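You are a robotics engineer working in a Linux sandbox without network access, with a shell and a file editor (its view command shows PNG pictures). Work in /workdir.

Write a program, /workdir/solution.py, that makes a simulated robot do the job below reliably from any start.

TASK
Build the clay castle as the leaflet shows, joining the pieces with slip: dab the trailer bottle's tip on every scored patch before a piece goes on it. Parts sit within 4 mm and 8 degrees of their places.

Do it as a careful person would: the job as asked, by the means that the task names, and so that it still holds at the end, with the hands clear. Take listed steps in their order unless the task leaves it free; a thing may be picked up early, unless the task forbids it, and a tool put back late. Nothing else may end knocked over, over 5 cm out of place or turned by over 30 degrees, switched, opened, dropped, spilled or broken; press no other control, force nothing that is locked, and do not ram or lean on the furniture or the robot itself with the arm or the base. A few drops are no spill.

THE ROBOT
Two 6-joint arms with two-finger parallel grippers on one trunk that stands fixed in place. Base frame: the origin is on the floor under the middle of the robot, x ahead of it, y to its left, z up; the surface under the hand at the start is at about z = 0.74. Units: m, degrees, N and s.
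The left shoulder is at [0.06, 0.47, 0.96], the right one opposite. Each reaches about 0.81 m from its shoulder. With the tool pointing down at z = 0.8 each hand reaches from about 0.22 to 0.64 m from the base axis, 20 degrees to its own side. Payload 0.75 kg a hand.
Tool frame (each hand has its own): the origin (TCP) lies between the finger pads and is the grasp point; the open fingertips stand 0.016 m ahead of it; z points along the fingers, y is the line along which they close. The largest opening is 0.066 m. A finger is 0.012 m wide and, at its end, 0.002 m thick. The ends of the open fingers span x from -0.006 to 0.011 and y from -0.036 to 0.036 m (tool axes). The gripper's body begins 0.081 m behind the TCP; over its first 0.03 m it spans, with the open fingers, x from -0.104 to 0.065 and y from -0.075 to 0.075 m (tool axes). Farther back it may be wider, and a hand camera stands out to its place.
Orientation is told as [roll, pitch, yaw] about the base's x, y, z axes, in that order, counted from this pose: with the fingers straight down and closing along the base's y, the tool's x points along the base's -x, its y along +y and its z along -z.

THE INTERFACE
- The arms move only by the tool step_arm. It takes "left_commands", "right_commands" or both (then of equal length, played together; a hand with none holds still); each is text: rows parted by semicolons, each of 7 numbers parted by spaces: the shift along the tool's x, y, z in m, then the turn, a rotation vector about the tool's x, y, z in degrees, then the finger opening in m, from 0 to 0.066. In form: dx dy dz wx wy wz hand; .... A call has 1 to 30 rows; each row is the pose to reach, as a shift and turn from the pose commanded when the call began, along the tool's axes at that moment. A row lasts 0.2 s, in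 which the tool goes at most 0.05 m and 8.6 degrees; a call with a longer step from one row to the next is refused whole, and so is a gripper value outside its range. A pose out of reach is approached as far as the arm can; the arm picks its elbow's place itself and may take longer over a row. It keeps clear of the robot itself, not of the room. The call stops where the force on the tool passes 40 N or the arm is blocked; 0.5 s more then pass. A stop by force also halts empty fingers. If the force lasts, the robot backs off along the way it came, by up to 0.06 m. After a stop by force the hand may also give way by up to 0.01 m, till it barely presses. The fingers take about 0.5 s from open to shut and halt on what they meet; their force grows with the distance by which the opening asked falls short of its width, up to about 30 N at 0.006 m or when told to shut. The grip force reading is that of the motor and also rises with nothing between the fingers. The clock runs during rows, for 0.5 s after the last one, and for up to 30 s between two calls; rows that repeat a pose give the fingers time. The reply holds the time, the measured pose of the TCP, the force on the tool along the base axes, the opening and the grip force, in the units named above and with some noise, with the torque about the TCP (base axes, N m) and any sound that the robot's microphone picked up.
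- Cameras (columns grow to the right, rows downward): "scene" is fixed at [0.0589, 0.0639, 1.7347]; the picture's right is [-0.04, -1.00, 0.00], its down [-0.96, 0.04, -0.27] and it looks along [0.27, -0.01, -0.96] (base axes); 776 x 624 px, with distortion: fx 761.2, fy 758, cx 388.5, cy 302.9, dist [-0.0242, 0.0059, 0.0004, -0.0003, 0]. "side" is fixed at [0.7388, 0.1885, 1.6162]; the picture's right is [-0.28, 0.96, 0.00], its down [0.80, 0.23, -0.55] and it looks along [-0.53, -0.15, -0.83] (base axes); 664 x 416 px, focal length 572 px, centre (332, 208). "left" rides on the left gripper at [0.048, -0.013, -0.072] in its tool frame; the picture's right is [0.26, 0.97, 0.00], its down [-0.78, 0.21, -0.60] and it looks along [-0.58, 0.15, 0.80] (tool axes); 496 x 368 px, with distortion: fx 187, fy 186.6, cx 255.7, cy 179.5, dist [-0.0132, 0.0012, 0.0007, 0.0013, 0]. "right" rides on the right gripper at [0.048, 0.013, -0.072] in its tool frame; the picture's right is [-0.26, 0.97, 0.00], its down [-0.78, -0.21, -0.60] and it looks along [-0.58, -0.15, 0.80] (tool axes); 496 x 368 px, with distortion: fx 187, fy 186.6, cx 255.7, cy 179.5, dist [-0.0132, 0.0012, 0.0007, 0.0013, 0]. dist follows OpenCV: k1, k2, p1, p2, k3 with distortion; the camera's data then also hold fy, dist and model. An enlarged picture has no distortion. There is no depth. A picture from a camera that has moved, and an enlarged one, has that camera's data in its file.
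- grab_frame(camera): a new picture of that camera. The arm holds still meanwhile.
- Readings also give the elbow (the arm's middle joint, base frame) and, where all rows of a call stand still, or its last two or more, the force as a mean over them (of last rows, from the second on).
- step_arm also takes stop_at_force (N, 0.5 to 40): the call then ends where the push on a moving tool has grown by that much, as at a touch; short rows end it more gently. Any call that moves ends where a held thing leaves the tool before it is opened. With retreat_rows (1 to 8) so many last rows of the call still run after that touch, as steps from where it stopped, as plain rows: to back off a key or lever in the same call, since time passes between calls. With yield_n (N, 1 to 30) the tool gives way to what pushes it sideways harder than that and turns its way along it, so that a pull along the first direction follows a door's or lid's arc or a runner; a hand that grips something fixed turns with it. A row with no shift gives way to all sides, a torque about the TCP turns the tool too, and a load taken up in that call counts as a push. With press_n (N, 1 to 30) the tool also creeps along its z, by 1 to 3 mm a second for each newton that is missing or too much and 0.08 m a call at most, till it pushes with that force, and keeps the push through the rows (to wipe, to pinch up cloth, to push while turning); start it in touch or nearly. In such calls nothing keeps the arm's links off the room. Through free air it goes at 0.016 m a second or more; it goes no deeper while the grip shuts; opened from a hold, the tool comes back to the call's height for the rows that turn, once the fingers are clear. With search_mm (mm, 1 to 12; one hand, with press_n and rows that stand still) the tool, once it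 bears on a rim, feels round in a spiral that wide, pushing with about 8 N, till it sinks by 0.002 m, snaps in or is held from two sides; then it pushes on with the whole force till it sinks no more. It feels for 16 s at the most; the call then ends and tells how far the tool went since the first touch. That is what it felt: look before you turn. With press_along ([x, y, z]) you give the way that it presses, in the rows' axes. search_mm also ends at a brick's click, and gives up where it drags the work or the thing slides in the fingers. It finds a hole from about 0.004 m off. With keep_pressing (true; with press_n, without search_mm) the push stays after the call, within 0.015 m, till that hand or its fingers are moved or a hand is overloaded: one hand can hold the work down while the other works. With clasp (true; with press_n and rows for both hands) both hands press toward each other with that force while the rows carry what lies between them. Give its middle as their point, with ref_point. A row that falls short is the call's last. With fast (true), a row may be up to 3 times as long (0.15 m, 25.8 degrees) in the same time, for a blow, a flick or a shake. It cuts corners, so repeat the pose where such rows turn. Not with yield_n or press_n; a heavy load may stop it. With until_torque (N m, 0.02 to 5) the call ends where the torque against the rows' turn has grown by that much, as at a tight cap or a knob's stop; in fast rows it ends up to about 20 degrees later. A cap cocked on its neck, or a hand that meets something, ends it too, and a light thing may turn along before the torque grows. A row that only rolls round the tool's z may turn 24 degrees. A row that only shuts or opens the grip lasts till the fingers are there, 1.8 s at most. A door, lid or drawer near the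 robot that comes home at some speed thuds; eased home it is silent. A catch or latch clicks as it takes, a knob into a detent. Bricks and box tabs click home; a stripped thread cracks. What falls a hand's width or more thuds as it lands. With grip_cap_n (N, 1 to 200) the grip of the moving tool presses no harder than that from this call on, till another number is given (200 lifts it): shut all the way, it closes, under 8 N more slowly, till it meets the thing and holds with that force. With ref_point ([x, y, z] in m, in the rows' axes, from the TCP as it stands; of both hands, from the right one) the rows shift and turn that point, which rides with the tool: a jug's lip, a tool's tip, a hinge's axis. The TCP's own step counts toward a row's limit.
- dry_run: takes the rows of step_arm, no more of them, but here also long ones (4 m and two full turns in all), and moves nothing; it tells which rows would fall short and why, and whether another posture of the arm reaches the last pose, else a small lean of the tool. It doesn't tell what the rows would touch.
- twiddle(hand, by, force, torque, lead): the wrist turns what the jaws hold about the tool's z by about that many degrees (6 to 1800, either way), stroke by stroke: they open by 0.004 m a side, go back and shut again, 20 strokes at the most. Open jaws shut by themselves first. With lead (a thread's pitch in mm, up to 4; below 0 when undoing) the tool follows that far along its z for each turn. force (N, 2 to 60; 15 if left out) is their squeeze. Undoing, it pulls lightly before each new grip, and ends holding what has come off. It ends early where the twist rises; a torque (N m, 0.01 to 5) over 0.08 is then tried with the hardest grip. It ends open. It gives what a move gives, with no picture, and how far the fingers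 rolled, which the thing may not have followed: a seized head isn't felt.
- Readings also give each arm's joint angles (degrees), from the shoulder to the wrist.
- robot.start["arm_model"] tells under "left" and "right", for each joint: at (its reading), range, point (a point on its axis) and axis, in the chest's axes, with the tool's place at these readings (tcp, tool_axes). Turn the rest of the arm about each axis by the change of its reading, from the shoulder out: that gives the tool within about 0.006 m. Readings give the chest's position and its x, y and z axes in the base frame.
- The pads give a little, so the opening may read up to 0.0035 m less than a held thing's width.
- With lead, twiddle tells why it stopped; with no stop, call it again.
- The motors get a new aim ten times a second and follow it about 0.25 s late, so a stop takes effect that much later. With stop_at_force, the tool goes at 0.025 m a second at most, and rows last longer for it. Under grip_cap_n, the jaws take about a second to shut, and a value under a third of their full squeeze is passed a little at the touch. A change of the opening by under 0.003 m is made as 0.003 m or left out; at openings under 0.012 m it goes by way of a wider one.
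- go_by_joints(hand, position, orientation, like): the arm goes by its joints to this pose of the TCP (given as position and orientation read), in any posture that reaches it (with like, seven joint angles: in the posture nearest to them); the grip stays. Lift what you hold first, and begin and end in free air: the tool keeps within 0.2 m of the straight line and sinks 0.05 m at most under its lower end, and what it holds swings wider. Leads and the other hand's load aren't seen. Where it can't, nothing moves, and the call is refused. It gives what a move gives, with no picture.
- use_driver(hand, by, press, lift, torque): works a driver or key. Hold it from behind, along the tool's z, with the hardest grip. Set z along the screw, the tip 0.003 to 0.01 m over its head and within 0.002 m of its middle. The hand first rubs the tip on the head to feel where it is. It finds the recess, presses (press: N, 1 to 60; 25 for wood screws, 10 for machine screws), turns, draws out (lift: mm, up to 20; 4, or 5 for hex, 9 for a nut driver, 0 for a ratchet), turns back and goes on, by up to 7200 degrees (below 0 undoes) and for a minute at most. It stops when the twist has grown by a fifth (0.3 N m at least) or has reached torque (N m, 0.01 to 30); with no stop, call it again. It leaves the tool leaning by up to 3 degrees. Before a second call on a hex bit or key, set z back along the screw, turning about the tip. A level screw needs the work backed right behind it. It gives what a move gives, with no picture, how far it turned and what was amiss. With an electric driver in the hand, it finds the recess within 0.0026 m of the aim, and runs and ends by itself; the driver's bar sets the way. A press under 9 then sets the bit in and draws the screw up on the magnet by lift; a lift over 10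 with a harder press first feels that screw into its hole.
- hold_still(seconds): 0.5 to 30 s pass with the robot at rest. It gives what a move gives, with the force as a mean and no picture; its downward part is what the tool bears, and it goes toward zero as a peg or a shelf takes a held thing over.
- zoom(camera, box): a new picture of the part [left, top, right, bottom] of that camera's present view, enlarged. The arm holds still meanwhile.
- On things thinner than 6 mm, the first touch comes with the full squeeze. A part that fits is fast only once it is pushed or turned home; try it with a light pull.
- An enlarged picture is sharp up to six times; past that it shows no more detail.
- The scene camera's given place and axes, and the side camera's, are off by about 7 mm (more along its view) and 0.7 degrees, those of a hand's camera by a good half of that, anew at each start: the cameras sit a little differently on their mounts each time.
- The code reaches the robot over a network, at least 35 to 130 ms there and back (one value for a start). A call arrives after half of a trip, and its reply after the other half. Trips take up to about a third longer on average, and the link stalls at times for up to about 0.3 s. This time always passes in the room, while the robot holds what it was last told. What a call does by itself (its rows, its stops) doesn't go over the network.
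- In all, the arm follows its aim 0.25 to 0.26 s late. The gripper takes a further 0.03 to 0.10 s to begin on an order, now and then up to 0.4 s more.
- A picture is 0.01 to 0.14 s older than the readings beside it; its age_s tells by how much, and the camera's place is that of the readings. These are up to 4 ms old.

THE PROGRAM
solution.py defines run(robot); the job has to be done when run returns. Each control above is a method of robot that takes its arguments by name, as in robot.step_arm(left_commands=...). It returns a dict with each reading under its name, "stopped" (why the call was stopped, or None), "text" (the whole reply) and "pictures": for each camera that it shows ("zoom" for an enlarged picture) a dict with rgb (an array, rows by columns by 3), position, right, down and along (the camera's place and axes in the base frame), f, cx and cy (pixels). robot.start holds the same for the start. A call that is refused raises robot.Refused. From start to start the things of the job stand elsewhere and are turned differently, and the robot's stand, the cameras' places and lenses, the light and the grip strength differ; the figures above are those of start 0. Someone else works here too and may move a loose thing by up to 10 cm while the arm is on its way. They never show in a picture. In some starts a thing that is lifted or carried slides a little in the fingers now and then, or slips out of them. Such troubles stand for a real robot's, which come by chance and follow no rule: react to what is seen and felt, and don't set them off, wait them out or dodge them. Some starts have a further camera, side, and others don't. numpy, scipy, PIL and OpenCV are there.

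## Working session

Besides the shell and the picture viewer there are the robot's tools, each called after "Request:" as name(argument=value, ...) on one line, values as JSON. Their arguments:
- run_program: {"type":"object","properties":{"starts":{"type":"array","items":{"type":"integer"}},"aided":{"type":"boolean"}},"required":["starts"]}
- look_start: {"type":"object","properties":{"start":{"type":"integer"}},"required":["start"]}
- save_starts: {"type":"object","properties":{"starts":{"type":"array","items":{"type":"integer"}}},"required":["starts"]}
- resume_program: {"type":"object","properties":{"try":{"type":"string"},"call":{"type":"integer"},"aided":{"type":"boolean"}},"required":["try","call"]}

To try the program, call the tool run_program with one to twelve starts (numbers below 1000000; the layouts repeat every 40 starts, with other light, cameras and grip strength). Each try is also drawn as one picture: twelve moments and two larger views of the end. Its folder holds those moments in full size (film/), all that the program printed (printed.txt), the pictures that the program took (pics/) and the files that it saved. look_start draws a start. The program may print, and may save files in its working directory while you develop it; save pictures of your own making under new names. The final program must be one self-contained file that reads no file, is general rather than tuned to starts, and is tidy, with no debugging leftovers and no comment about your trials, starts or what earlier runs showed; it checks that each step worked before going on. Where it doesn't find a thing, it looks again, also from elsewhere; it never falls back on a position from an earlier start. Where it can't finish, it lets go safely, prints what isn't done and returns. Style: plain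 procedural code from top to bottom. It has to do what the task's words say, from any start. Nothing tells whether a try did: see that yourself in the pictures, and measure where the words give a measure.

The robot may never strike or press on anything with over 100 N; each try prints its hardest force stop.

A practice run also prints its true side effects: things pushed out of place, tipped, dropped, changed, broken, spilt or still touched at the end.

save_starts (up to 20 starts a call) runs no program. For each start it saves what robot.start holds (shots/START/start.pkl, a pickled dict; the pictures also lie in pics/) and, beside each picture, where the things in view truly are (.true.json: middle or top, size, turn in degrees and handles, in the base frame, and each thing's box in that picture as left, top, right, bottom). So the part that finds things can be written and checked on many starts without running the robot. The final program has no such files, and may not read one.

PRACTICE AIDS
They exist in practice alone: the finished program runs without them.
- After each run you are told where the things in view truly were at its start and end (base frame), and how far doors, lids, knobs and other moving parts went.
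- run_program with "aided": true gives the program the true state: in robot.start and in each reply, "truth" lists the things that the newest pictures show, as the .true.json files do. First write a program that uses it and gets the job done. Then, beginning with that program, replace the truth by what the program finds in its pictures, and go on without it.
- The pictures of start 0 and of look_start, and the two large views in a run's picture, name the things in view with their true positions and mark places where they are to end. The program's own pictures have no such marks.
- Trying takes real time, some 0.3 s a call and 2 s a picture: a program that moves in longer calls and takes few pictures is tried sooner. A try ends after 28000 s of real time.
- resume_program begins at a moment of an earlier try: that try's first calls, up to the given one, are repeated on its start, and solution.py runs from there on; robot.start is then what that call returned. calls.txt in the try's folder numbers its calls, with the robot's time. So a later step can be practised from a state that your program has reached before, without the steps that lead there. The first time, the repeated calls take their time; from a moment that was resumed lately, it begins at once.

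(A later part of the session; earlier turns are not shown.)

```bash
cd /workdir; cat dev/z_debug.py
```

```text
# ================================================================ DEV ONLY
import faulthandler
faulthandler.enable(open("fault.txt", "w"))
import pickle, time, io, traceback, builtins
LOG = open('log.txt', 'w')
np.set_printoptions(precision=1, suppress=True, linewidth=200)
D = Record(n=0, truth={}, depth=0, pics=0, fits=[], calls=0)
DN = {'castle floor': 'floor', 'gate wall': 'gate wall', 'window wall': 'window wall', 'short wall': 'short wall',
      'round tower': 'tower', 'cone roof': 'cone', 'battlement roof': 'roof', 'square turret': 'turret',
      'pyramid spire': 'spire', 'slip trailer bottle': 'bottle', 'trailer stand': 'stand', 'clay pieces board': 'board'}


def say(*a):
    print(f"[{WORLD.time:5.0f} c{D.calls} p{D.pics}]", *a, flush=True, file=LOG)


def print(*a, **k):
    builtins.print(*a, **k)
    if "file" not in k:
        builtins.print("!!!!", *a, file=LOG)


class DRobot:
    def __init__(s, r):
        s.r, s.start, s.Refused = r, r.start, r.Refused

    def __getattr__(s, name):
        def call(**k):
            reply = getattr(s.r, name)(**k)
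            D.calls += 1
            D.pics += len(reply.get("pictures") or {})
            if reply.get("truth"):
                D.truth = reply["truth"]
            D.reply = reply
            return reply
        return call


class DPickler(pickle.Pickler):
    def persistent_id(s, o):
        if isinstance(o, DRobot):
            return ("robot", 0)
        if isinstance(o, Record):
            for k, v in SHAPES.items():
                if o is v and (k != "floor" or v.height < 0.02):
                    return ("shape", k)
            if o is PLATFORM or o is TABLE:
                return ("fixed", o.kind)
        if isinstance(o, np.ndarray) and o.dtype == np.uint8 and o.ndim == 3:
            return ("rgb", 0)


def dumps(*extra):
    f = io.BytesIO()
    DPickler(f).dump((vars(WORLD), extra))
    return f.getvalue()


def overlay(view, things, name):
    im = view.rgb[..., ::-1].copy()
    for t in things + view.riders:
        col = (0, 255, 0) if among(t, view.riders) else (255, 0, 0) if getattr(t, "match", 1) > 0.5 else (0, 0, 255)
        for u in edge_points(view, t, 5, things, without(view.riders, t))[1]:
            cv2.circle(im, tuple(int(n) for n in np.round(u * 4)), 3, col, -1, cv2.LINE_AA, 2)
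    cv2.imwrite(name, im, [cv2.IMWRITE_JPEG_QUALITY, 80])


def tw(A, B):
    t = twist_between(A, B)
    return f"{t[:3] / MM}{t[3:] / DEG}".replace("  ", " ")


def truth_vs(thing, ref):
    """error of my relative position thing-ref against the truth (mm)"""
    def centre(t):
        c = corners_of(t) if t.kind != "floor" else apply(t.T, [[0, -.0065, .005]])
        return (c.min(0) + c.max(0)) / 2
    got = []
    for t in (thing, ref):
        c = [np.array(x["centre"]) for x in D.truth if DN.get(x["name"]) == t.kind]
        if not c:
            return ""
        got.append(min(c, key=lambda p: np.linalg.norm(p - centre(t))) - centre(t))
    return f"true-mine {(got[0] - got[1]) / MM}"


_best_fit, _hand_view, _look = best_fit, hand_view, look


def best_fit(*a, **k):
    r = _best_fit(*a, **k)
    D.fits.append(r[0])
    return r


def hand_view(*a, **k):
    D.view = _hand_view(*a, **k)
    return D.view


def look(arm, focus, points, least=0.5, rivals=(), widest=2.5):
    D.n += 1
    D.fits, t0 = [], time.process_time()
    state = dumps(arm, focus, points, least, rivals, widest)
    tool, grip, before = tool_at(arm), arm.grip, [t.T for t in focus]
    D.view = None
    try:
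        return _look(arm, focus, points, least, rivals, widest)
    finally:
        if D.view is not None:
            s = f"L{D.n} {arm.name[0]} q{'/'.join('%.2f' % q for q in D.fits)} {time.process_time() - t0:.1f}s tool{tw(tool, tool_at(arm))}"
            for t, T in zip(focus, before):
                s += f" {t.kind}({getattr(t, 'seen', 0)},{getattr(t, 'match', 0):.2f},{getattr(t, 'firm', 0):.2f}){tw(T, t.T)}"
            if len(focus) == 2:
                s += " " + truth_vs(*focus)
            if arm.held is not None:
                arm.held.T = tool_at(arm) @ arm.grip
                s += f" held({getattr(arm.held, 'seen', 0)}){tw(grip, arm.grip)} {truth_vs(arm.held, WORLD.floor)}"
            say(s, *[f"MISSED {t.kind}({t.seen},{t.match:.2f})" for t in getattr(D.view, "things", []) if t.missed])
            p = D.reply["pictures"]["zoom"]
            pickle.dump((state, {k: v for k, v in p.items() if k != "rgb"}, cv2.imencode(".png", p["rgb"])[1], D.truth),
                        open(f"L{D.n:03d}.pkl", "wb"))
            overlay(D.view, getattr(D.view, "things", []), f"L{D.n:03d}.jpg")


def traced(name, describe, result=lambda r: ""):
    inner = globals()[name]

    def outer(*a, **k):
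        if describe:
            say(name, describe(*a, **k))
        t0 = time.process_time()
        r = inner(*a, **k)
        if result(r) or time.process_time() - t0 > 3 and not describe:
            say(" ", name, "->", result(r), f"{time.process_time() - t0:.1f}s")
        return r
    globals()[name] = outer


def tilt_deg(tool):
    return round(float(np.arccos(np.clip(-tool[2, 2], -1, 1)) / DEG))


traced("pick", lambda p, c: f"{p.kind} {c.arm.name} tilt {tilt_deg(p.T @ c.grasp)} at {p.T[:3, 3] / MM} cost {c.cost:.1f}")
traced("join", lambda a, s: s.kind)
traced("put_down", lambda a, anchor, *r, **k: f"{a.held.kind} on {anchor.kind}")
traced("dab_patch", lambda a, spots: f"{spots[0] / MM} grip {tilt_deg(a.grip @ pose(TOOL_DOWN) @ pose(TOOL_DOWN))} in view {tip_in_view(a, a.grip)}")
traced("touch_down", None, lambda r: f"{r / MM:.1f}")
traced("find_fingers", None, lambda r: str(r))
traced("route", None)
traced("bottle_carry", None)
traced("clear_away", lambda *a: "")
traced("is_bare", None, lambda r: "BARE" * int(r))
traced("review", lambda s: s.kind)
traced("recover", lambda: "")
_settle, _set_fingers, _locate, _build_round, _release = settle, set_fingers, locate, build_round, release


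def settle(arm, goal, before=(), way=UP, touch=False):
    r = _settle(arm, goal, before, way, touch)
    say(f"    settle{' touch' * touch} miss", tw(tool_at(arm, goal), tool_at(arm)), "F", D.reply[arm.name + "_ft_force"])
    return r


def set_fingers(arm, opening):
    _set_fingers(arm, opening)
    say(f"    fingers {opening / MM:.1f} -> {arm.opening / MM:.1f}")


def locate(plan, check):
    D.n += 1
    t0 = time.process_time()
    pickle.dump((dumps(check), (plan.T, plan.f, *plan.centre), cv2.imencode(".png", plan.rgb)[1]),
                open(f"P{D.n:03d}.pkl", "wb"))
    _locate(plan, check)
    say(f"P{D.n} {time.process_time() - t0:.1f}s lost {[t.kind for t in WORLD.things if t.lost]} tipped",
        [(t.kind, round(float(tilt_of(t.T) / DEG))) for t in present() if not t.flat or tilt_of(t.T) > 0.1], "unknown",
        [t.kind for t in WORLD.pieces if not t.known])
    overlay(plan, present() + [WORLD.board, WORLD.leaflet], f"P{D.n:03d}.jpg")


def build_round(steps):
    say("ROUND", [s.kind for s in steps])
    open(f"W{D.calls:04d}.pkl", "wb").write(dumps())
    _build_round(steps)
    if PULL and all(s.joined for s in steps):
        for s in steps:
            pull_test(s)


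def release(arm, place):
    D.last_release = (arm, arm.grip, arm.width)
    _release(arm, place)


_confirm = confirm


def confirm(arm, step, piece, allowed):
    step.held_as = D.last_release
    return _confirm(arm, step, piece, allowed)


_measure_castle = measure_castle


def seat_errors():
    f = [t for t in D.truth if t["name"] == "castle floor"]
    out = ""
    for st in joined_steps() if f else ():
        mine = apply(st.seat, SHAPES[st.kind].middle) / MM
        c = [(np.array(t["centre"]) - f[0]["centre"]) @ rot_z(f[0]["yaw"] * DEG) * 1000 + [0, -6.5, 0] for t in D.truth if DN.get(t["name"]) == st.kind]
        if c:
            out += " %s %.1f %.1f" % (st.kind[:3], *min((p - mine for p in c), key=lambda e: np.linalg.norm(e[:2]))[:2])
    return out


def measure_castle(arm, side):
    say("measure_castle", side)
    _measure_castle(arm, side)
    say("   seats true-mine", seat_errors())


def pull_test(step):
    arm, grip, width = step.held_as
    wait_till(step.joined + 35)
    use_arm(arm)
    floor = WORLD.floor
    arm.asked = min(width + 11 * MM, WIDEST)
    for _ in range(2):
        approach(arm, shifted(floor.T @ step.seat @ inverse(grip), 0.04 * UP))
        look(arm, [floor], corners_of(floor))
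    tool = floor.T @ step.seat @ inverse(grip)
    for _ in range(2):
        settle(arm, joints_for(arm, shifted(tool, 1 * MM * UP)))
    set_fingers(arm, 0)
    q0, cmd, z0 = arm.q, arm.command, tool_at(arm)[2, 3]
    def state():
        tr = WORLD.robot.grab_frame(camera=arm.name)["truth"]
        f = [t for t in tr if t["name"] == "castle floor"]
        p = [t for t in tr if DN.get(t["name"]) == step.kind]
        p = min(p, key=lambda t: np.linalg.norm(np.array(t["centre"]) - (floor.T @ step.seat)[:3, 3])) if p else None
        return (f[0]["centre"][2] if f else np.nan), (p["centre"][2] if p else np.nan)
    a = state()
    drive(arm, [(joints_for(arm, shifted(tool_at(arm), 16 * MM * UP)), 6)])
    b = state()
    print("PULL", step.kind, "tool %.0f floor %.0f piece %.0f" % ((tool_at(arm)[2, 3] - z0) / MM, (b[0] - a[0]) / MM, (b[1] - a[1]) / MM))
    drive(arm, [(q0, 6)])
    set_fingers(arm, min(width + 11 * MM, WIDEST))
    back_off(arm, 0.05 * UP)


_run = run


def run(robot):
    robot = DRobot(robot)
    try:
        _run(robot)
        open("Wend.pkl", "wb").write(dumps())
        pickle.dump(robot.grab_frame(camera="scene").get("truth"), open("end.pkl", "wb"))
    except Stop:
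        pass
    except Exception:
        traceback.print_exc(file=LOG)
        print(traceback.format_exc()[-300:])
    say("END")


class Stop(Exception):
    pass


_recover = recover


def recover():
    D.depth += 1
    if D.depth > MAX_RECOVER:
        raise Stop
    _recover()


MAX_RECOVER = 7
PULL = False
```

```bash
cd /workdir && cat dev/p1_shapes.py dev/p2_vision.py
```

```text
"""Build the clay castle: find the pieces, dab slip on every scored patch, set each piece on it.

Every thing is a known solid whose edges are fitted to the pictures. The scene camera lays out
the table; the hand cameras correct the soft arms and guide each grip, dab and placing.
"""
import itertools
from types import SimpleNamespace as Record

import cv2
import numpy as np
from scipy.linalg import eigvalsh
from scipy.spatial import ConvexHull
from scipy.spatial.transform import Rotation

cv2.setNumThreads(1)
RNG = np.random.default_rng(0)
DEG = np.pi / 180
MM = 0.001
WORLD = Record()
UP = np.array([0.0, 0.0, 1.0])
TABLE_Z = 0.739
BOARD_Z = 0.748


class Trouble(Exception):
    """A step did not work as planned."""


# ---------------------------------------------------------------- poses

def pose(rotation=None, place=(0, 0, 0)):
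    T = np.eye(4)
    if rotation is not None:
        T[:3, :3] = rotation
    T[:3, 3] = place
    return T


def inverse(T):
    return np.linalg.inv(T)


def apply(T, points):
    return np.asarray(points) @ T[:3, :3].T + T[:3, 3]


def shifted(T, shift):
    return pose(T[:3, :3], T[:3, 3] + shift)


def rot_x(a):
    return np.array([[1, 0, 0], [0, np.cos(a), -np.sin(a)], [0, np.sin(a), np.cos(a)]])


def rot_y(a):
    return np.array([[np.cos(a), 0, np.sin(a)], [0, 1, 0], [-np.sin(a), 0, np.cos(a)]])


def rot_z(a):
    return np.array([[np.cos(a), -np.sin(a), 0], [np.sin(a), np.cos(a), 0], [0, 0, 1]])


def rot_about(vector):
    return cv2.Rodrigues(np.asarray(vector, float))[0]


def rot_vector(R):
    return Rotation.from_matrix(R).as_rotvec()


def rot_between(a, b):
    """The smallest turn that takes direction a to direction b."""
    axis = np.cross(a, b)
    return rot_about(axis / max(np.linalg.norm(axis), 1e-12) * np.arctan2(np.linalg.norm(axis), a @ b))


def twisted(T, twist, pivot):
    """T shifted by twist[:3] and turned by twist[3:] about the pivot."""
    R = rot_about(twist[3:])
    return pose(R @ T[:3, :3], R @ (T[:3, 3] - pivot) + pivot + twist[:3])


def twist_between(A, B):
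    return np.r_[B[:3, 3] - A[:3, 3], rot_vector(B[:3, :3] @ A[:3, :3].T)]


def miss_of(T, goal):
    """How far a pose is from its goal: the distance and the angle."""
    twist = twist_between(goal, T)
    return np.linalg.norm(twist[:3]), np.linalg.norm(twist[3:])


def spread(shift_mm, turn_deg, axes=np.eye(3)):
    """Standard deviations of a twist along and about the given axes, as a 6 x 6 factor."""
    A = np.zeros((6, 6))
    A[:3, :3] = axes * (np.asarray(shift_mm) * MM)
    A[3:, 3:] = axes * (np.asarray(turn_deg) * DEG)
    return A


def tilt_of(T):
    return np.arccos(np.clip(T[2, 2], -1, 1))


# ---------------------------------------------------------------- solids (sizes in mm, origin under the middle)

def convex(points_mm):
    """A convex part: its corners, face planes, edges with the two faces that meet there, and dots along these."""
    V = np.asarray(points_mm, float) * MM
    hull = ConvexHull(V)
    equations = hull.equations
    ends, faces = [], []
    for i, (triangle, neighbours) in enumerate(zip(hull.simplices, hull.neighbors)):
        for k, j in enumerate(neighbours):
            if j > i and equations[i, :3] @ equations[j, :3] < 0.9999:
                ends.append(V[np.delete(triangle, k)])
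                faces.append(equations[[i, j]])
    faces = np.array(faces)
    planes = equations[np.unique(np.round(equations, 4) + 0.0, axis=0, return_index=True)[1]]
    middle = (V.min(0) + V.max(0)) / 2
    dots = [np.linspace(a, b, int(min(np.linalg.norm(b - a) / (7 * MM), 20)) + 2)[1:-1] for a, b in ends]
    return Record(corners=V, planes=planes, ends=np.array(ends), faces=faces, middle=middle, dots=np.vstack([V] + dots),
                  sharp=(faces[:, 0, :3] * faces[:, 1, :3]).sum(1) < 0.8,
                  radius=np.linalg.norm(V - middle, axis=1).max())


def block(xs, ys, zs):
    return convex(list(itertools.product(xs, ys, zs)))


def lathed(profile, sides=24):
    angles = np.arange(sides) * 2 * np.pi / sides
    return convex([(r * np.cos(a), r * np.sin(a), z) for r, z in profile for a in angles])


def arch(x, half, foot, top):
    """The outline (x, z) of a round-topped opening."""
    bow = [(x + half * np.cos(a), top - half + half * np.sin(a)) for a in np.linspace(0, np.pi, 7)]
    return np.array([(x + half, foot)] + bow + [(x - half, foot)])


def solid(parts, openings=(), scored=(), turns=0):
    """openings pierce a wall; scored lists patches as (x, y, z, half x, half y); turns is the
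    number of like positions in a full turn, 0 for a round thing."""
    ends, faces, sharp = [p.ends for p in parts], [p.faces for p in parts], [p.sharp for p in parts]
    for outline, side in itertools.product(openings, (-1, 1)):
        line = np.c_[outline[:, 0], np.full(len(outline), 4.8 * side), outline[:, 1]] * MM
        ends.append(np.stack([line, np.roll(line, 1, 0)], 1))
        faces.append(np.tile([0, side, 0, -4.8 * MM], (len(line), 2, 1)))
        sharp.append(np.ones(len(line), bool))
    corners = np.vstack([p.corners for p in parts])
    pierced = np.arange(sum(len(e) for e in ends)) >= sum(len(p.ends) for p in parts)
    middle = (corners.min(0) + corners.max(0)) / 2
    return Record(parts=parts, ends=np.vstack(ends), faces=np.vstack(faces), sharp=np.concatenate(sharp),
                  corners=corners, pierced=pierced, middle=middle,
                  middles=np.array([p.middle for p in parts]), radii=np.array([p.radius for p in parts]),
                  radius=np.linalg.norm(corners - middle, axis=1).max(),
                  height=corners[:, 2].max(), openings=openings, turns=turns,
                  scored=np.array(scored, float).reshape(-1, 5) * MM)


def floor_plate():
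    outline = [(sx * (79 + 15.6 * np.cos(a)), sy * (24.1 + 15.6 * np.sin(a)))
               for sx in (-1, 1) for sy in (-1, 1) for a in np.linspace(0, np.pi / 2, 5)]
    return convex([(x, y, z) for x, y in outline for z in (0, 9.2)])


def wall(half_length):
    return [block((-half_length, half_length), (-4.8, 4.8), (0, 54.8))]


def bottle(z):
    return [lathed([(16, z + 60), (19.2, z + 64.8), (19.2, z + 133.4), (16.1, z + 137.7)]),
            lathed([(10, z + 54), (10, z + 60)], 16), lathed([(1.5, z), (4.8, z + 54)], 12)]


def finger(side):
    def level(z, xs, ys):
        return [(x, side * y, z) for x in xs for y in ys]

    waist = level(-28, (-17.4, 16.6), (4, 20.9))
    return [convex(level(16, (-2.4, 7.7), (0, 1.45)) + waist),
            convex(waist + level(-55, (-32, 28), (5, 26)) + level(-81, (-32, 28), (5, 26)))]


BARE_FLOOR = solid([floor_plate(), block((-14.6, 14.6), (-52.5, -39), (0, 5))], turns=1,
                   scored=[(0, 22, 10, 41, 4), (-37, 0, 10, 4, 14), (37, 0, 10, 4, 14), (-27.7, -22, 10, 13.5, 4),
                           (27.7, -22, 10, 13.5, 4), (-68.3, 0, 10, 12, 12), (68.3, 0, 10, 12, 12)])
SHAPES = {
    "floor": BARE_FLOOR,
    "bare floor": BARE_FLOOR,
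    "window wall": solid(wall(41.7), [arch(-17, 6.4, 20, 41.8), arch(17, 6.4, 20, 41.8)], [(0, 0, 55, 39, 3.5)], 2),
    "gate wall": solid(wall(41.7), [arch(0, 12, 0, 36)], [(0, 0, 55, 39, 3.5)], 2),
    "short wall": solid(wall(15.7), [arch(0, 3.9, 19.5, 41.4)], turns=2),
    "roof": solid([block((-43.7, 43.7), (-28.8, 28.8), (0, 9.2))]
                  + [block((31 * sx, 43.4 * sx), (15.8 * sy, 28.4 * sy), (9.2, 18.3))
                     for sx in (-1, 1) for sy in (-1, 1)], scored=[(0, 0, 10, 12, 12)], turns=2),
    "turret": solid([block((-14.7, 14.7), (-14.7, 14.7), (0, 27.8))], scored=[(0, 0, 28, 12, 12)], turns=4),
    "spire": solid([convex([(r * sx, r * sy, z) for r, z in ((18, 0), (18, 10), (0.6, 34))
                            for sx in (-1, 1) for sy in (-1, 1)])], turns=4),
    "tower": solid([lathed([(17.9, 0), (17.9, 69.5)])], scored=[(0, 0, 70, 11, 11)]),
    "cone": solid([lathed([(22.1, 0), (22.1, 9.4), (1.2, 40.6)])]),
    "bottle": solid(bottle(0)),
    "bottle but its tip": solid(bottle(0)[:2] + [lathed([(2.2, 11), (4.8, 54)], 12)]),
    "stand": solid([lathed([(32.2, 0), (24.6, 76.2)])]),
    "bottle in stand": solid([lathed([(32.2, 0), (24.6, 76.2)])] + bottle(12)[:1]),
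    "leaflet": solid([convex([(x, y + d, z) for x in (-210, 210) for y, z in ((0, 0), (134, 265)) for d in (0, 4)])]),
    "platform": solid([block((-300, 180), (-800, 800), (600, 840))]),
    "table": solid([block((0, 1000), (-900, 900), (600, 739))]),
    "finger 1": solid(finger(1)),
    "finger -1": solid(finger(-1)),
    "palm": solid([block((-42, 42), (-80, 80), (-118, -76)), block((35, 73), (-33, 33), (-110, -64)),
                   block((-121, -30), (-29, 29), (-145, -88)), block((-40, 40), (-45, 45), (-250, -110))]),
    "board": solid([block((-330, 330), (-117.4, 117.4), (0, 8))], turns=2),
}


def body(kind, T):
    return Record(kind=kind, shape=SHAPES[kind], T=T, flat=True, known=False, lost=False, missed=False, sure=True,
                  variants=[])


def middle_of(thing):
    return apply(thing.T, thing.shape.middle)


def inner_points(shape, count):
    """Points strewn through a solid, short of its outline."""
    shares = RNG.dirichlet(np.full(len(shape.corners), 1.5 / len(shape.corners)), count)
    return shape.middle + 0.7 * (shares @ shape.corners - shape.middle)


def among(thing, things):
    return any(thing is other for other in things)


def without(things, *left_out):
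    return [t for t in things if not among(t, left_out)]


def likes_of(shape):
    """The turns about its own axis that leave a thing looking the same."""
    count = shape.turns or 24
    return np.array([pose(rot_z(2 * np.pi * k / count)) for k in range(count)])


PLATFORM = body("platform", np.eye(4))
TABLE = body("table", np.eye(4))


# ---------------------------------------------------------------- pictures

def make_view(rgb, T, f, cx, cy):
    """An undistorted picture with its camera (T: right, down, along, place) and what rides with that camera."""
    return Record(rgb=rgb, T=T, f=f, centre=np.array([cx, cy]), size=np.array(rgb.shape[1::-1]),
                  channels=None, maps={}, riders=[])


def view_of(picture):
    rgb = picture["rgb"]
    f, cx, cy = picture["f"], picture["cx"], picture["cy"]
    if picture.get("dist") is not None:
        lens = np.array([[f, 0, cx], [0, picture.get("fy", f), cy], [0, 0, 1]])
        ideal = np.array([[f, 0, cx], [0, f, cy], [0, 0, 1]])
        grid = cv2.initUndistortRectifyMap(lens, np.asarray(picture["dist"], float), None, ideal,
                                           rgb.shape[1::-1], cv2.CV_32FC1)
        rgb = cv2.remap(rgb, *grid, cv2.INTER_CUBIC, borderMode=cv2.BORDER_REPLICATE)
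    axes = Rotation.from_matrix(np.c_[picture["right"], picture["down"], picture["along"]]).as_matrix()
    return make_view(rgb, pose(axes, picture["position"]), f, cx - 0.5, cy - 0.5)


def project(view, points):
    local = (np.asarray(points) - view.T[:3, 3]) @ view.T[:3, :3]
    return view.f * local[..., :2] / np.maximum(local[..., 2:], 1e-3) + view.centre


def onto_level(view, pixels, z):
    """Where the rays through these pixels meet the level z."""
    flat = (np.asarray(pixels, float) - view.centre) / view.f
    rays = np.concatenate([flat, np.ones_like(flat[..., :1])], -1) @ view.T[:3, :3].T
    return view.T[:3, 3] + rays * ((z - view.T[2, 3]) / rays[..., 2:])


def cropped(view, point, radius, pixel):
    """The part of a view within radius of a point, resampled to pixels of that size there."""
    depth = (point - view.T[:3, 3]) @ view.T[:3, 2]
    scale = depth / pixel / view.f
    half = int(radius / pixel)
    offset = half - scale * project(view, point)
    reach = int(half / scale) + 4
    x0, y0 = np.clip(project(view, point).astype(int) - reach, 0, view.size - 1)
    part = view.rgb[y0:y0 + 2 * reach, x0:x0 + 2 * reach]
    if scale < 0.8:
        part = cv2.GaussianBlur(part, (0, 0), 0.35 / scale)
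    warp = np.c_[np.eye(2) * scale, offset + scale * np.array([x0, y0])]
    rgb = cv2.warpAffine(part, warp, (2 * half, 2 * half), borderMode=cv2.BORDER_REPLICATE)
    return make_view(rgb, view.T, view.f * scale, *(view.centre * scale + offset))


def channels(view):
    """Brightness (thin dark score lines closed over) and two colour ratios, all logarithmic."""
    if view.channels is None:
        light = np.log(view.rgb.astype(np.float32) + 10)
        red, green, blue = light.transpose(2, 0, 1)
        bright = cv2.morphologyEx((red + green + blue) / 3, cv2.MORPH_CLOSE, np.ones((3, 3), np.uint8))
        view.channels = np.dstack([cv2.GaussianBlur(bright, (0, 0), 0.6),
                                   cv2.GaussianBlur(3.0 * (green - red), (0, 0), 0.9),
                                   cv2.GaussianBlur(1.5 * (blue - green), (0, 0), 0.9)])
    return view.channels


def clay_tint(colours, clay):
    """How well colours agree with that of the clay, lit or in the warm shade of the board (0 to 1)."""
    hue, blue = np.moveaxis((colours - clay)[..., 1:], -1, 0)
    return np.clip((0.2 - np.abs(hue - blue)) / 0.1, 0, 1) * np.clip((0.2 - blue) / 0.08, 0, 1)


def edge_maps(view, blur):
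    """For eight directions of the normal, how surely an edge passes near each pixel (0 to 1)."""
    if 0 not in view.maps:
        gx = cv2.Sobel(channels(view), -1, 1, 0, scale=1 / 8)
        gy = cv2.Sobel(channels(view), -1, 0, 1, scale=1 / 8)
        a, b, total = (cv2.GaussianBlur(m.sum(2), (0, 0), 0.8) for m in (gx * gx - gy * gy, 2 * gx * gy,
                                                                       gx * gx + gy * gy))
        noise = 0.03 ** 2 + cv2.GaussianBlur(total, (0, 0), 3.0)
        view.maps[0] = [np.maximum(a * np.float32(np.cos(t)) + b * np.float32(np.sin(t)) - 0.5 * total, 0)
                        * 2 / (total + 0.6 * noise) for t in np.arange(8) * np.pi / 4]
    if blur not in view.maps:
        disc = cv2.getStructuringElement(cv2.MORPH_ELLIPSE, (2 * int(blur / 2) + 1,) * 2)
        maps = np.array([cv2.GaussianBlur(cv2.dilate(m, disc), (0, 0), blur / 2) for m in view.maps[0]])
        maps[:, [0, -1]] = maps[:, :, [0, -1]] = 0.1
        view.maps[blur] = maps
    return view.maps[blur]


def look_up(maps, layer, x, y):
    height, width = maps.shape[1:]
    x = np.clip(x + 0.5, 0, width - 1).astype(np.int32)
    y = np.clip(y + 0.5, 0, height - 1).astype(np.int32)
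    return maps.ravel()[(layer * height + y) * width + x]


# ---------------------------------------------------------------- fitting solids to pictures

def hidden(eye, points, things, margin=-0.3 * MM):
    """Which points lie behind or in these things, grown by the margin."""
    result = np.zeros(len(points), bool)
    for thing in things:
        back = inverse(thing.T)
        start, local = apply(back, eye), apply(back, points)
        rays = local - start
        lengths = (rays * rays).sum(1)
        for part in thing.shape.parts:
            along = np.clip(rays @ (part.middle - start) / lengths, 0, 1)
            miss = start + along[:, None] * rays - part.middle
            near = np.flatnonzero((miss * miss).sum(1) < (part.radius + abs(margin)) ** 2)
            if len(near):
                at_eye = part.planes[:, :3] @ start + part.planes[:, 3] - margin
                slope = rays[near] @ part.planes[:, :3].T + 1e-12
                cut = -at_eye / slope
                enter = np.where(slope < 0, cut, 0).max(1)
                leave = np.where(slope > 0, cut, 1).min(1)
                result[near[np.maximum(enter, 0) < np.minimum(leave, 1)]] = True
    return result


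def edge_points(view, thing, step, others=(), screens=(), plain=False):
    """Points about step pixels apart on the thing's visible edges, with the edges' normals in the picture.

    plain leaves out the openings and takes nothing as hidden but what faces away."""
    shape, eye = thing.shape, view.T[:3, 3]
    facing = shape.faces @ np.r_[apply(inverse(thing.T), eye), 1] > 0
    drawn = (facing[:, 0] != facing[:, 1]) | (facing[:, 0] & shape.sharp)
    ends = apply(thing.T, shape.ends[drawn & ~(shape.pierced & (plain or not thing.known))])
    depth = np.maximum((ends.mean(1) - eye) @ view.T[:3, 2], 0.04)
    sight = ends.mean(1) - eye
    across = np.cross(ends[:, 1] - ends[:, 0], sight / np.linalg.norm(sight, axis=1)[:, None])
    run = np.r_[0, np.cumsum(np.minimum(np.linalg.norm(across, axis=1) * view.f / depth, 2000))]
    marks = np.arange(step / 2, run[-1], step)
    edge = np.searchsorted(run, marks) - 1
    tangents = ends[edge, 1] - ends[edge, 0]
    points = ends[edge, 0] + tangents * ((marks - run[edge]) / np.diff(run)[edge])[:, None]
    pixels = project(view, points)
    keep = ((pixels > 4) & (pixels < view.size - 5)).all(1) & ((points - eye) @ view.T[:3, 2] > 0.02)
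    if not plain:
        keep[keep] = ~hidden(eye, points[keep], [thing] + [t for t in others if t is not thing])
        keep[keep] = ~hidden(eye, points[keep], screens, 1.2 * MM)
    points, pixels = points[keep], pixels[keep]
    way = project(view, points + 1e-3 * tangents[keep]) - pixels
    normals = way[:, ::-1] * [1, -1] / np.maximum(np.linalg.norm(way, axis=1), 1e-12)[:, None]
    return points, pixels, normals


def direction_layer(normals):
    return np.round(np.arctan2(normals[:, 1], normals[:, 0]) * 8 / np.pi).astype(np.int32) % 8


def pixel_flow(view, points, pivot):
    """How the points' pixels move with a twist about the pivot (n x 2 x 6)."""
    local = (points - view.T[:3, 3]) @ view.T[:3, :3]
    rows = view.T[:3, :2].T - (local[:, :2] / local[:, 2:])[:, :, None] * view.T[:3, 2]
    rows *= (view.f / local[:, 2])[:, None, None]
    return np.concatenate([rows, np.cross((points - pivot)[:, None], rows)], 2)


def search(view, pixels, normals, flow):
    """Random search for the deviation (in standard deviations) that puts most points on edges."""
    flow = flow.astype(np.float32)
    layer = direction_layer(normals)
    gains, axes = np.linalg.eigh(np.einsum("nik,nil->kl", flow, flow) / len(flow))
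    gains = np.sqrt(np.maximum(gains, 1e-9))
    cells = np.prod(np.maximum(gains / 1.2, 1))
    trials = RNG.standard_normal((int(np.clip(60 * cells, 300, 5000)), flow.shape[2])) * 1.3
    trials[0] = 0
    for blur, jitter in ((4, 3.0), (4, 1.5), (2, 0.9), (2, 0.5), (1, 0)):
        if blur > 2 and gains.max() < 1.5:
            continue
        z = trials.astype(np.float32)
        score = look_up(edge_maps(view, blur), layer, pixels[:, 0] + z @ flow[:, 0].T,
                        pixels[:, 1] + z @ flow[:, 1].T).mean(1) - 0.004 * (z * z).sum(1)
        best = trials[np.argsort(-score)[:25]]
        steps = RNG.standard_normal((400, len(gains))) * np.minimum(jitter / gains, 0.6) @ axes.T
        trials = np.vstack([best, np.repeat(best, 16, 0) + steps])
    return best[0]


def nearest_edges(view, pixels, normals, reach):
    """For each point the offset along its normal to the likeliest edge, and how clear that edge is."""
    offsets = np.arange(-reach - 1.5, reach + 1.6, 0.5, dtype=np.float32)
    line = (pixels[:, None] + offsets[:, None] * normals[:, None]).astype(np.float32)
    side = (normals[:, None, ::-1] * [1.3, -1.3]).astype(np.float32)
    profile = sum(cv2.remap(channels(view), line + k * side, None, cv2.INTER_LINEAR,
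                            borderMode=cv2.BORDER_REPLICATE) for k in (-1, 0, 1)) / 3
    slope = np.linalg.norm(profile[:, 2:] - profile[:, :-2], axis=2)
    left, mid, right = slope[:, :-2], slope[:, 1:-1], slope[:, 2:]
    clear = mid ** 2 / (mid ** 2 + 0.035 ** 2) * ((mid >= left) & (mid > right))
    liking = clear * np.sqrt(mid / (slope.max(1, keepdims=True) + 1e-6))
    pick = np.arange(len(pixels)), (liking * np.exp(-0.5 * (offsets[2:-2] / (0.7 * reach)) ** 2)).argmax(1)
    bend = np.minimum(left[pick] - 2 * mid[pick] + right[pick], -1e-6)
    return offsets[2:-2][pick[1]] + np.clip(0.25 * (left[pick] - right[pick]) / bend, -0.3, 0.3), clear[pick]


def firmness(view, points, normals, on_edge):
    """The share of edge points that lie on an edge, among those that fix the worst fixed level direction."""
    pull = np.einsum("ni,nik->nk", normals, pixel_flow(view, points, view.T[:3, 3])[:, :, :2])
    pull *= ((points - view.T[:3, 3]) @ view.T[:3, 2] / view.f)[:, None]
    return eigvalsh(pull.T @ (pull * on_edge[:, None]), pull.T @ pull + 5 * np.eye(2))[0]


def freedom(things, factor, pivot=None):
    """Things that may be off together by a twist with this spread; things=None stands for the camera."""
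    return Record(things=things, factor=factor, z=np.zeros(factor.shape[1]),
                  pivot=middle_of(things[0]) if pivot is None else pivot, covariance=None)


def fit(view, things, freedoms, screens=(), others=(), step=4.0, wide=True):
    """Move the camera and things within their freedoms till the things' edges lie on the picture's.

    screens and others only hide. Each thing gets seen (number of visible edge points) and
    match (the share of them that lie on an edge); each freedom gets its remaining covariance."""
    solids = list(things) + list(others)
    screens = list(screens) + without(view.riders, *things)
    movers = [[view] + view.riders if f.things is None else f.things for f in freedoms]
    origins = [[t.T for t in group] for group in movers]
    spans = np.cumsum([0] + [len(f.z) for f in freedoms])

    def place():
        for f, group, origin in zip(freedoms, movers, origins):
            for thing, T in zip(group, origin):
                thing.T = twisted(T, f.factor @ f.z, f.pivot)

    def gather(chosen):
        found = [edge_points(view, t, step, solids, screens) for t in chosen]
        owner = np.concatenate([np.full(len(p[0]), i) for i, p in enumerate(found)])
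        return owner, *(np.vstack(a) for a in zip(*found))

    def flow_of(f, chosen, owner, points):
        moved = [f.things is None or among(t, f.things) for t in chosen]
        sign = -1.0 if f.things is None else 1.0
        return sign * np.array(moved)[owner, None, None] * (pixel_flow(view, points, f.pivot) @ f.factor)

    for f in freedoms if wide else ():
        chosen = things if f.things is None else f.things
        owner, points, pixels, normals = gather(chosen)
        if len(points) >= 12:
            some = RNG.permutation(len(points))[:300]
            f.z = search(view, pixels[some], normals[some], flow_of(f, chosen, owner[some], points[some]))
            place()
    information = np.eye(spans[-1])
    for reach in (3.0, 2.5, 2.0, 1.5):
        owner, points, pixels, normals = gather(things)
        counts = np.bincount(owner, minlength=len(things))
        on_edge = np.zeros(len(points))
        if len(points) < 8:
            break
        offset, clear = nearest_edges(view, pixels, normals, reach)
        J = np.einsum("ni,nik->nk", normals, np.concatenate([flow_of(f, things, owner, points) for f in freedoms], 2))
        z, change = np.concatenate([f.z for f in freedoms]), np.zeros(spans[-1])
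        trust = clear / 0.7 ** 2 / np.sqrt(1 + counts[owner] / 30)
        for _ in range(4):
            weight = trust / (1 + ((offset - J @ change) / (0.4 * reach)) ** 2) ** 2
            information = np.eye(len(z)) + J.T @ (J * weight[:, None])
            change = np.linalg.solve(information, J.T @ (weight * offset) - z)
        for f, a, b in zip(freedoms, spans, spans[1:]):
            f.z = (z + change)[a:b]
        place()
        on_edge = (np.abs(offset - J @ change) < 1.0) * np.minimum(clear / 0.6, 1)
    covariance = np.linalg.inv(information)
    for f, a, b in zip(freedoms, spans, spans[1:]):
        f.covariance = f.factor @ covariance[a:b, a:b] @ f.factor.T
    for i, thing in enumerate(things):
        own = owner == i
        thing.seen, thing.match = counts[i], on_edge[own].sum() / max(counts[i], 1)
        thing.firm = firmness(view, points[own], normals[own], on_edge[own])
    return on_edge.mean() if len(on_edge) else 0.0
```

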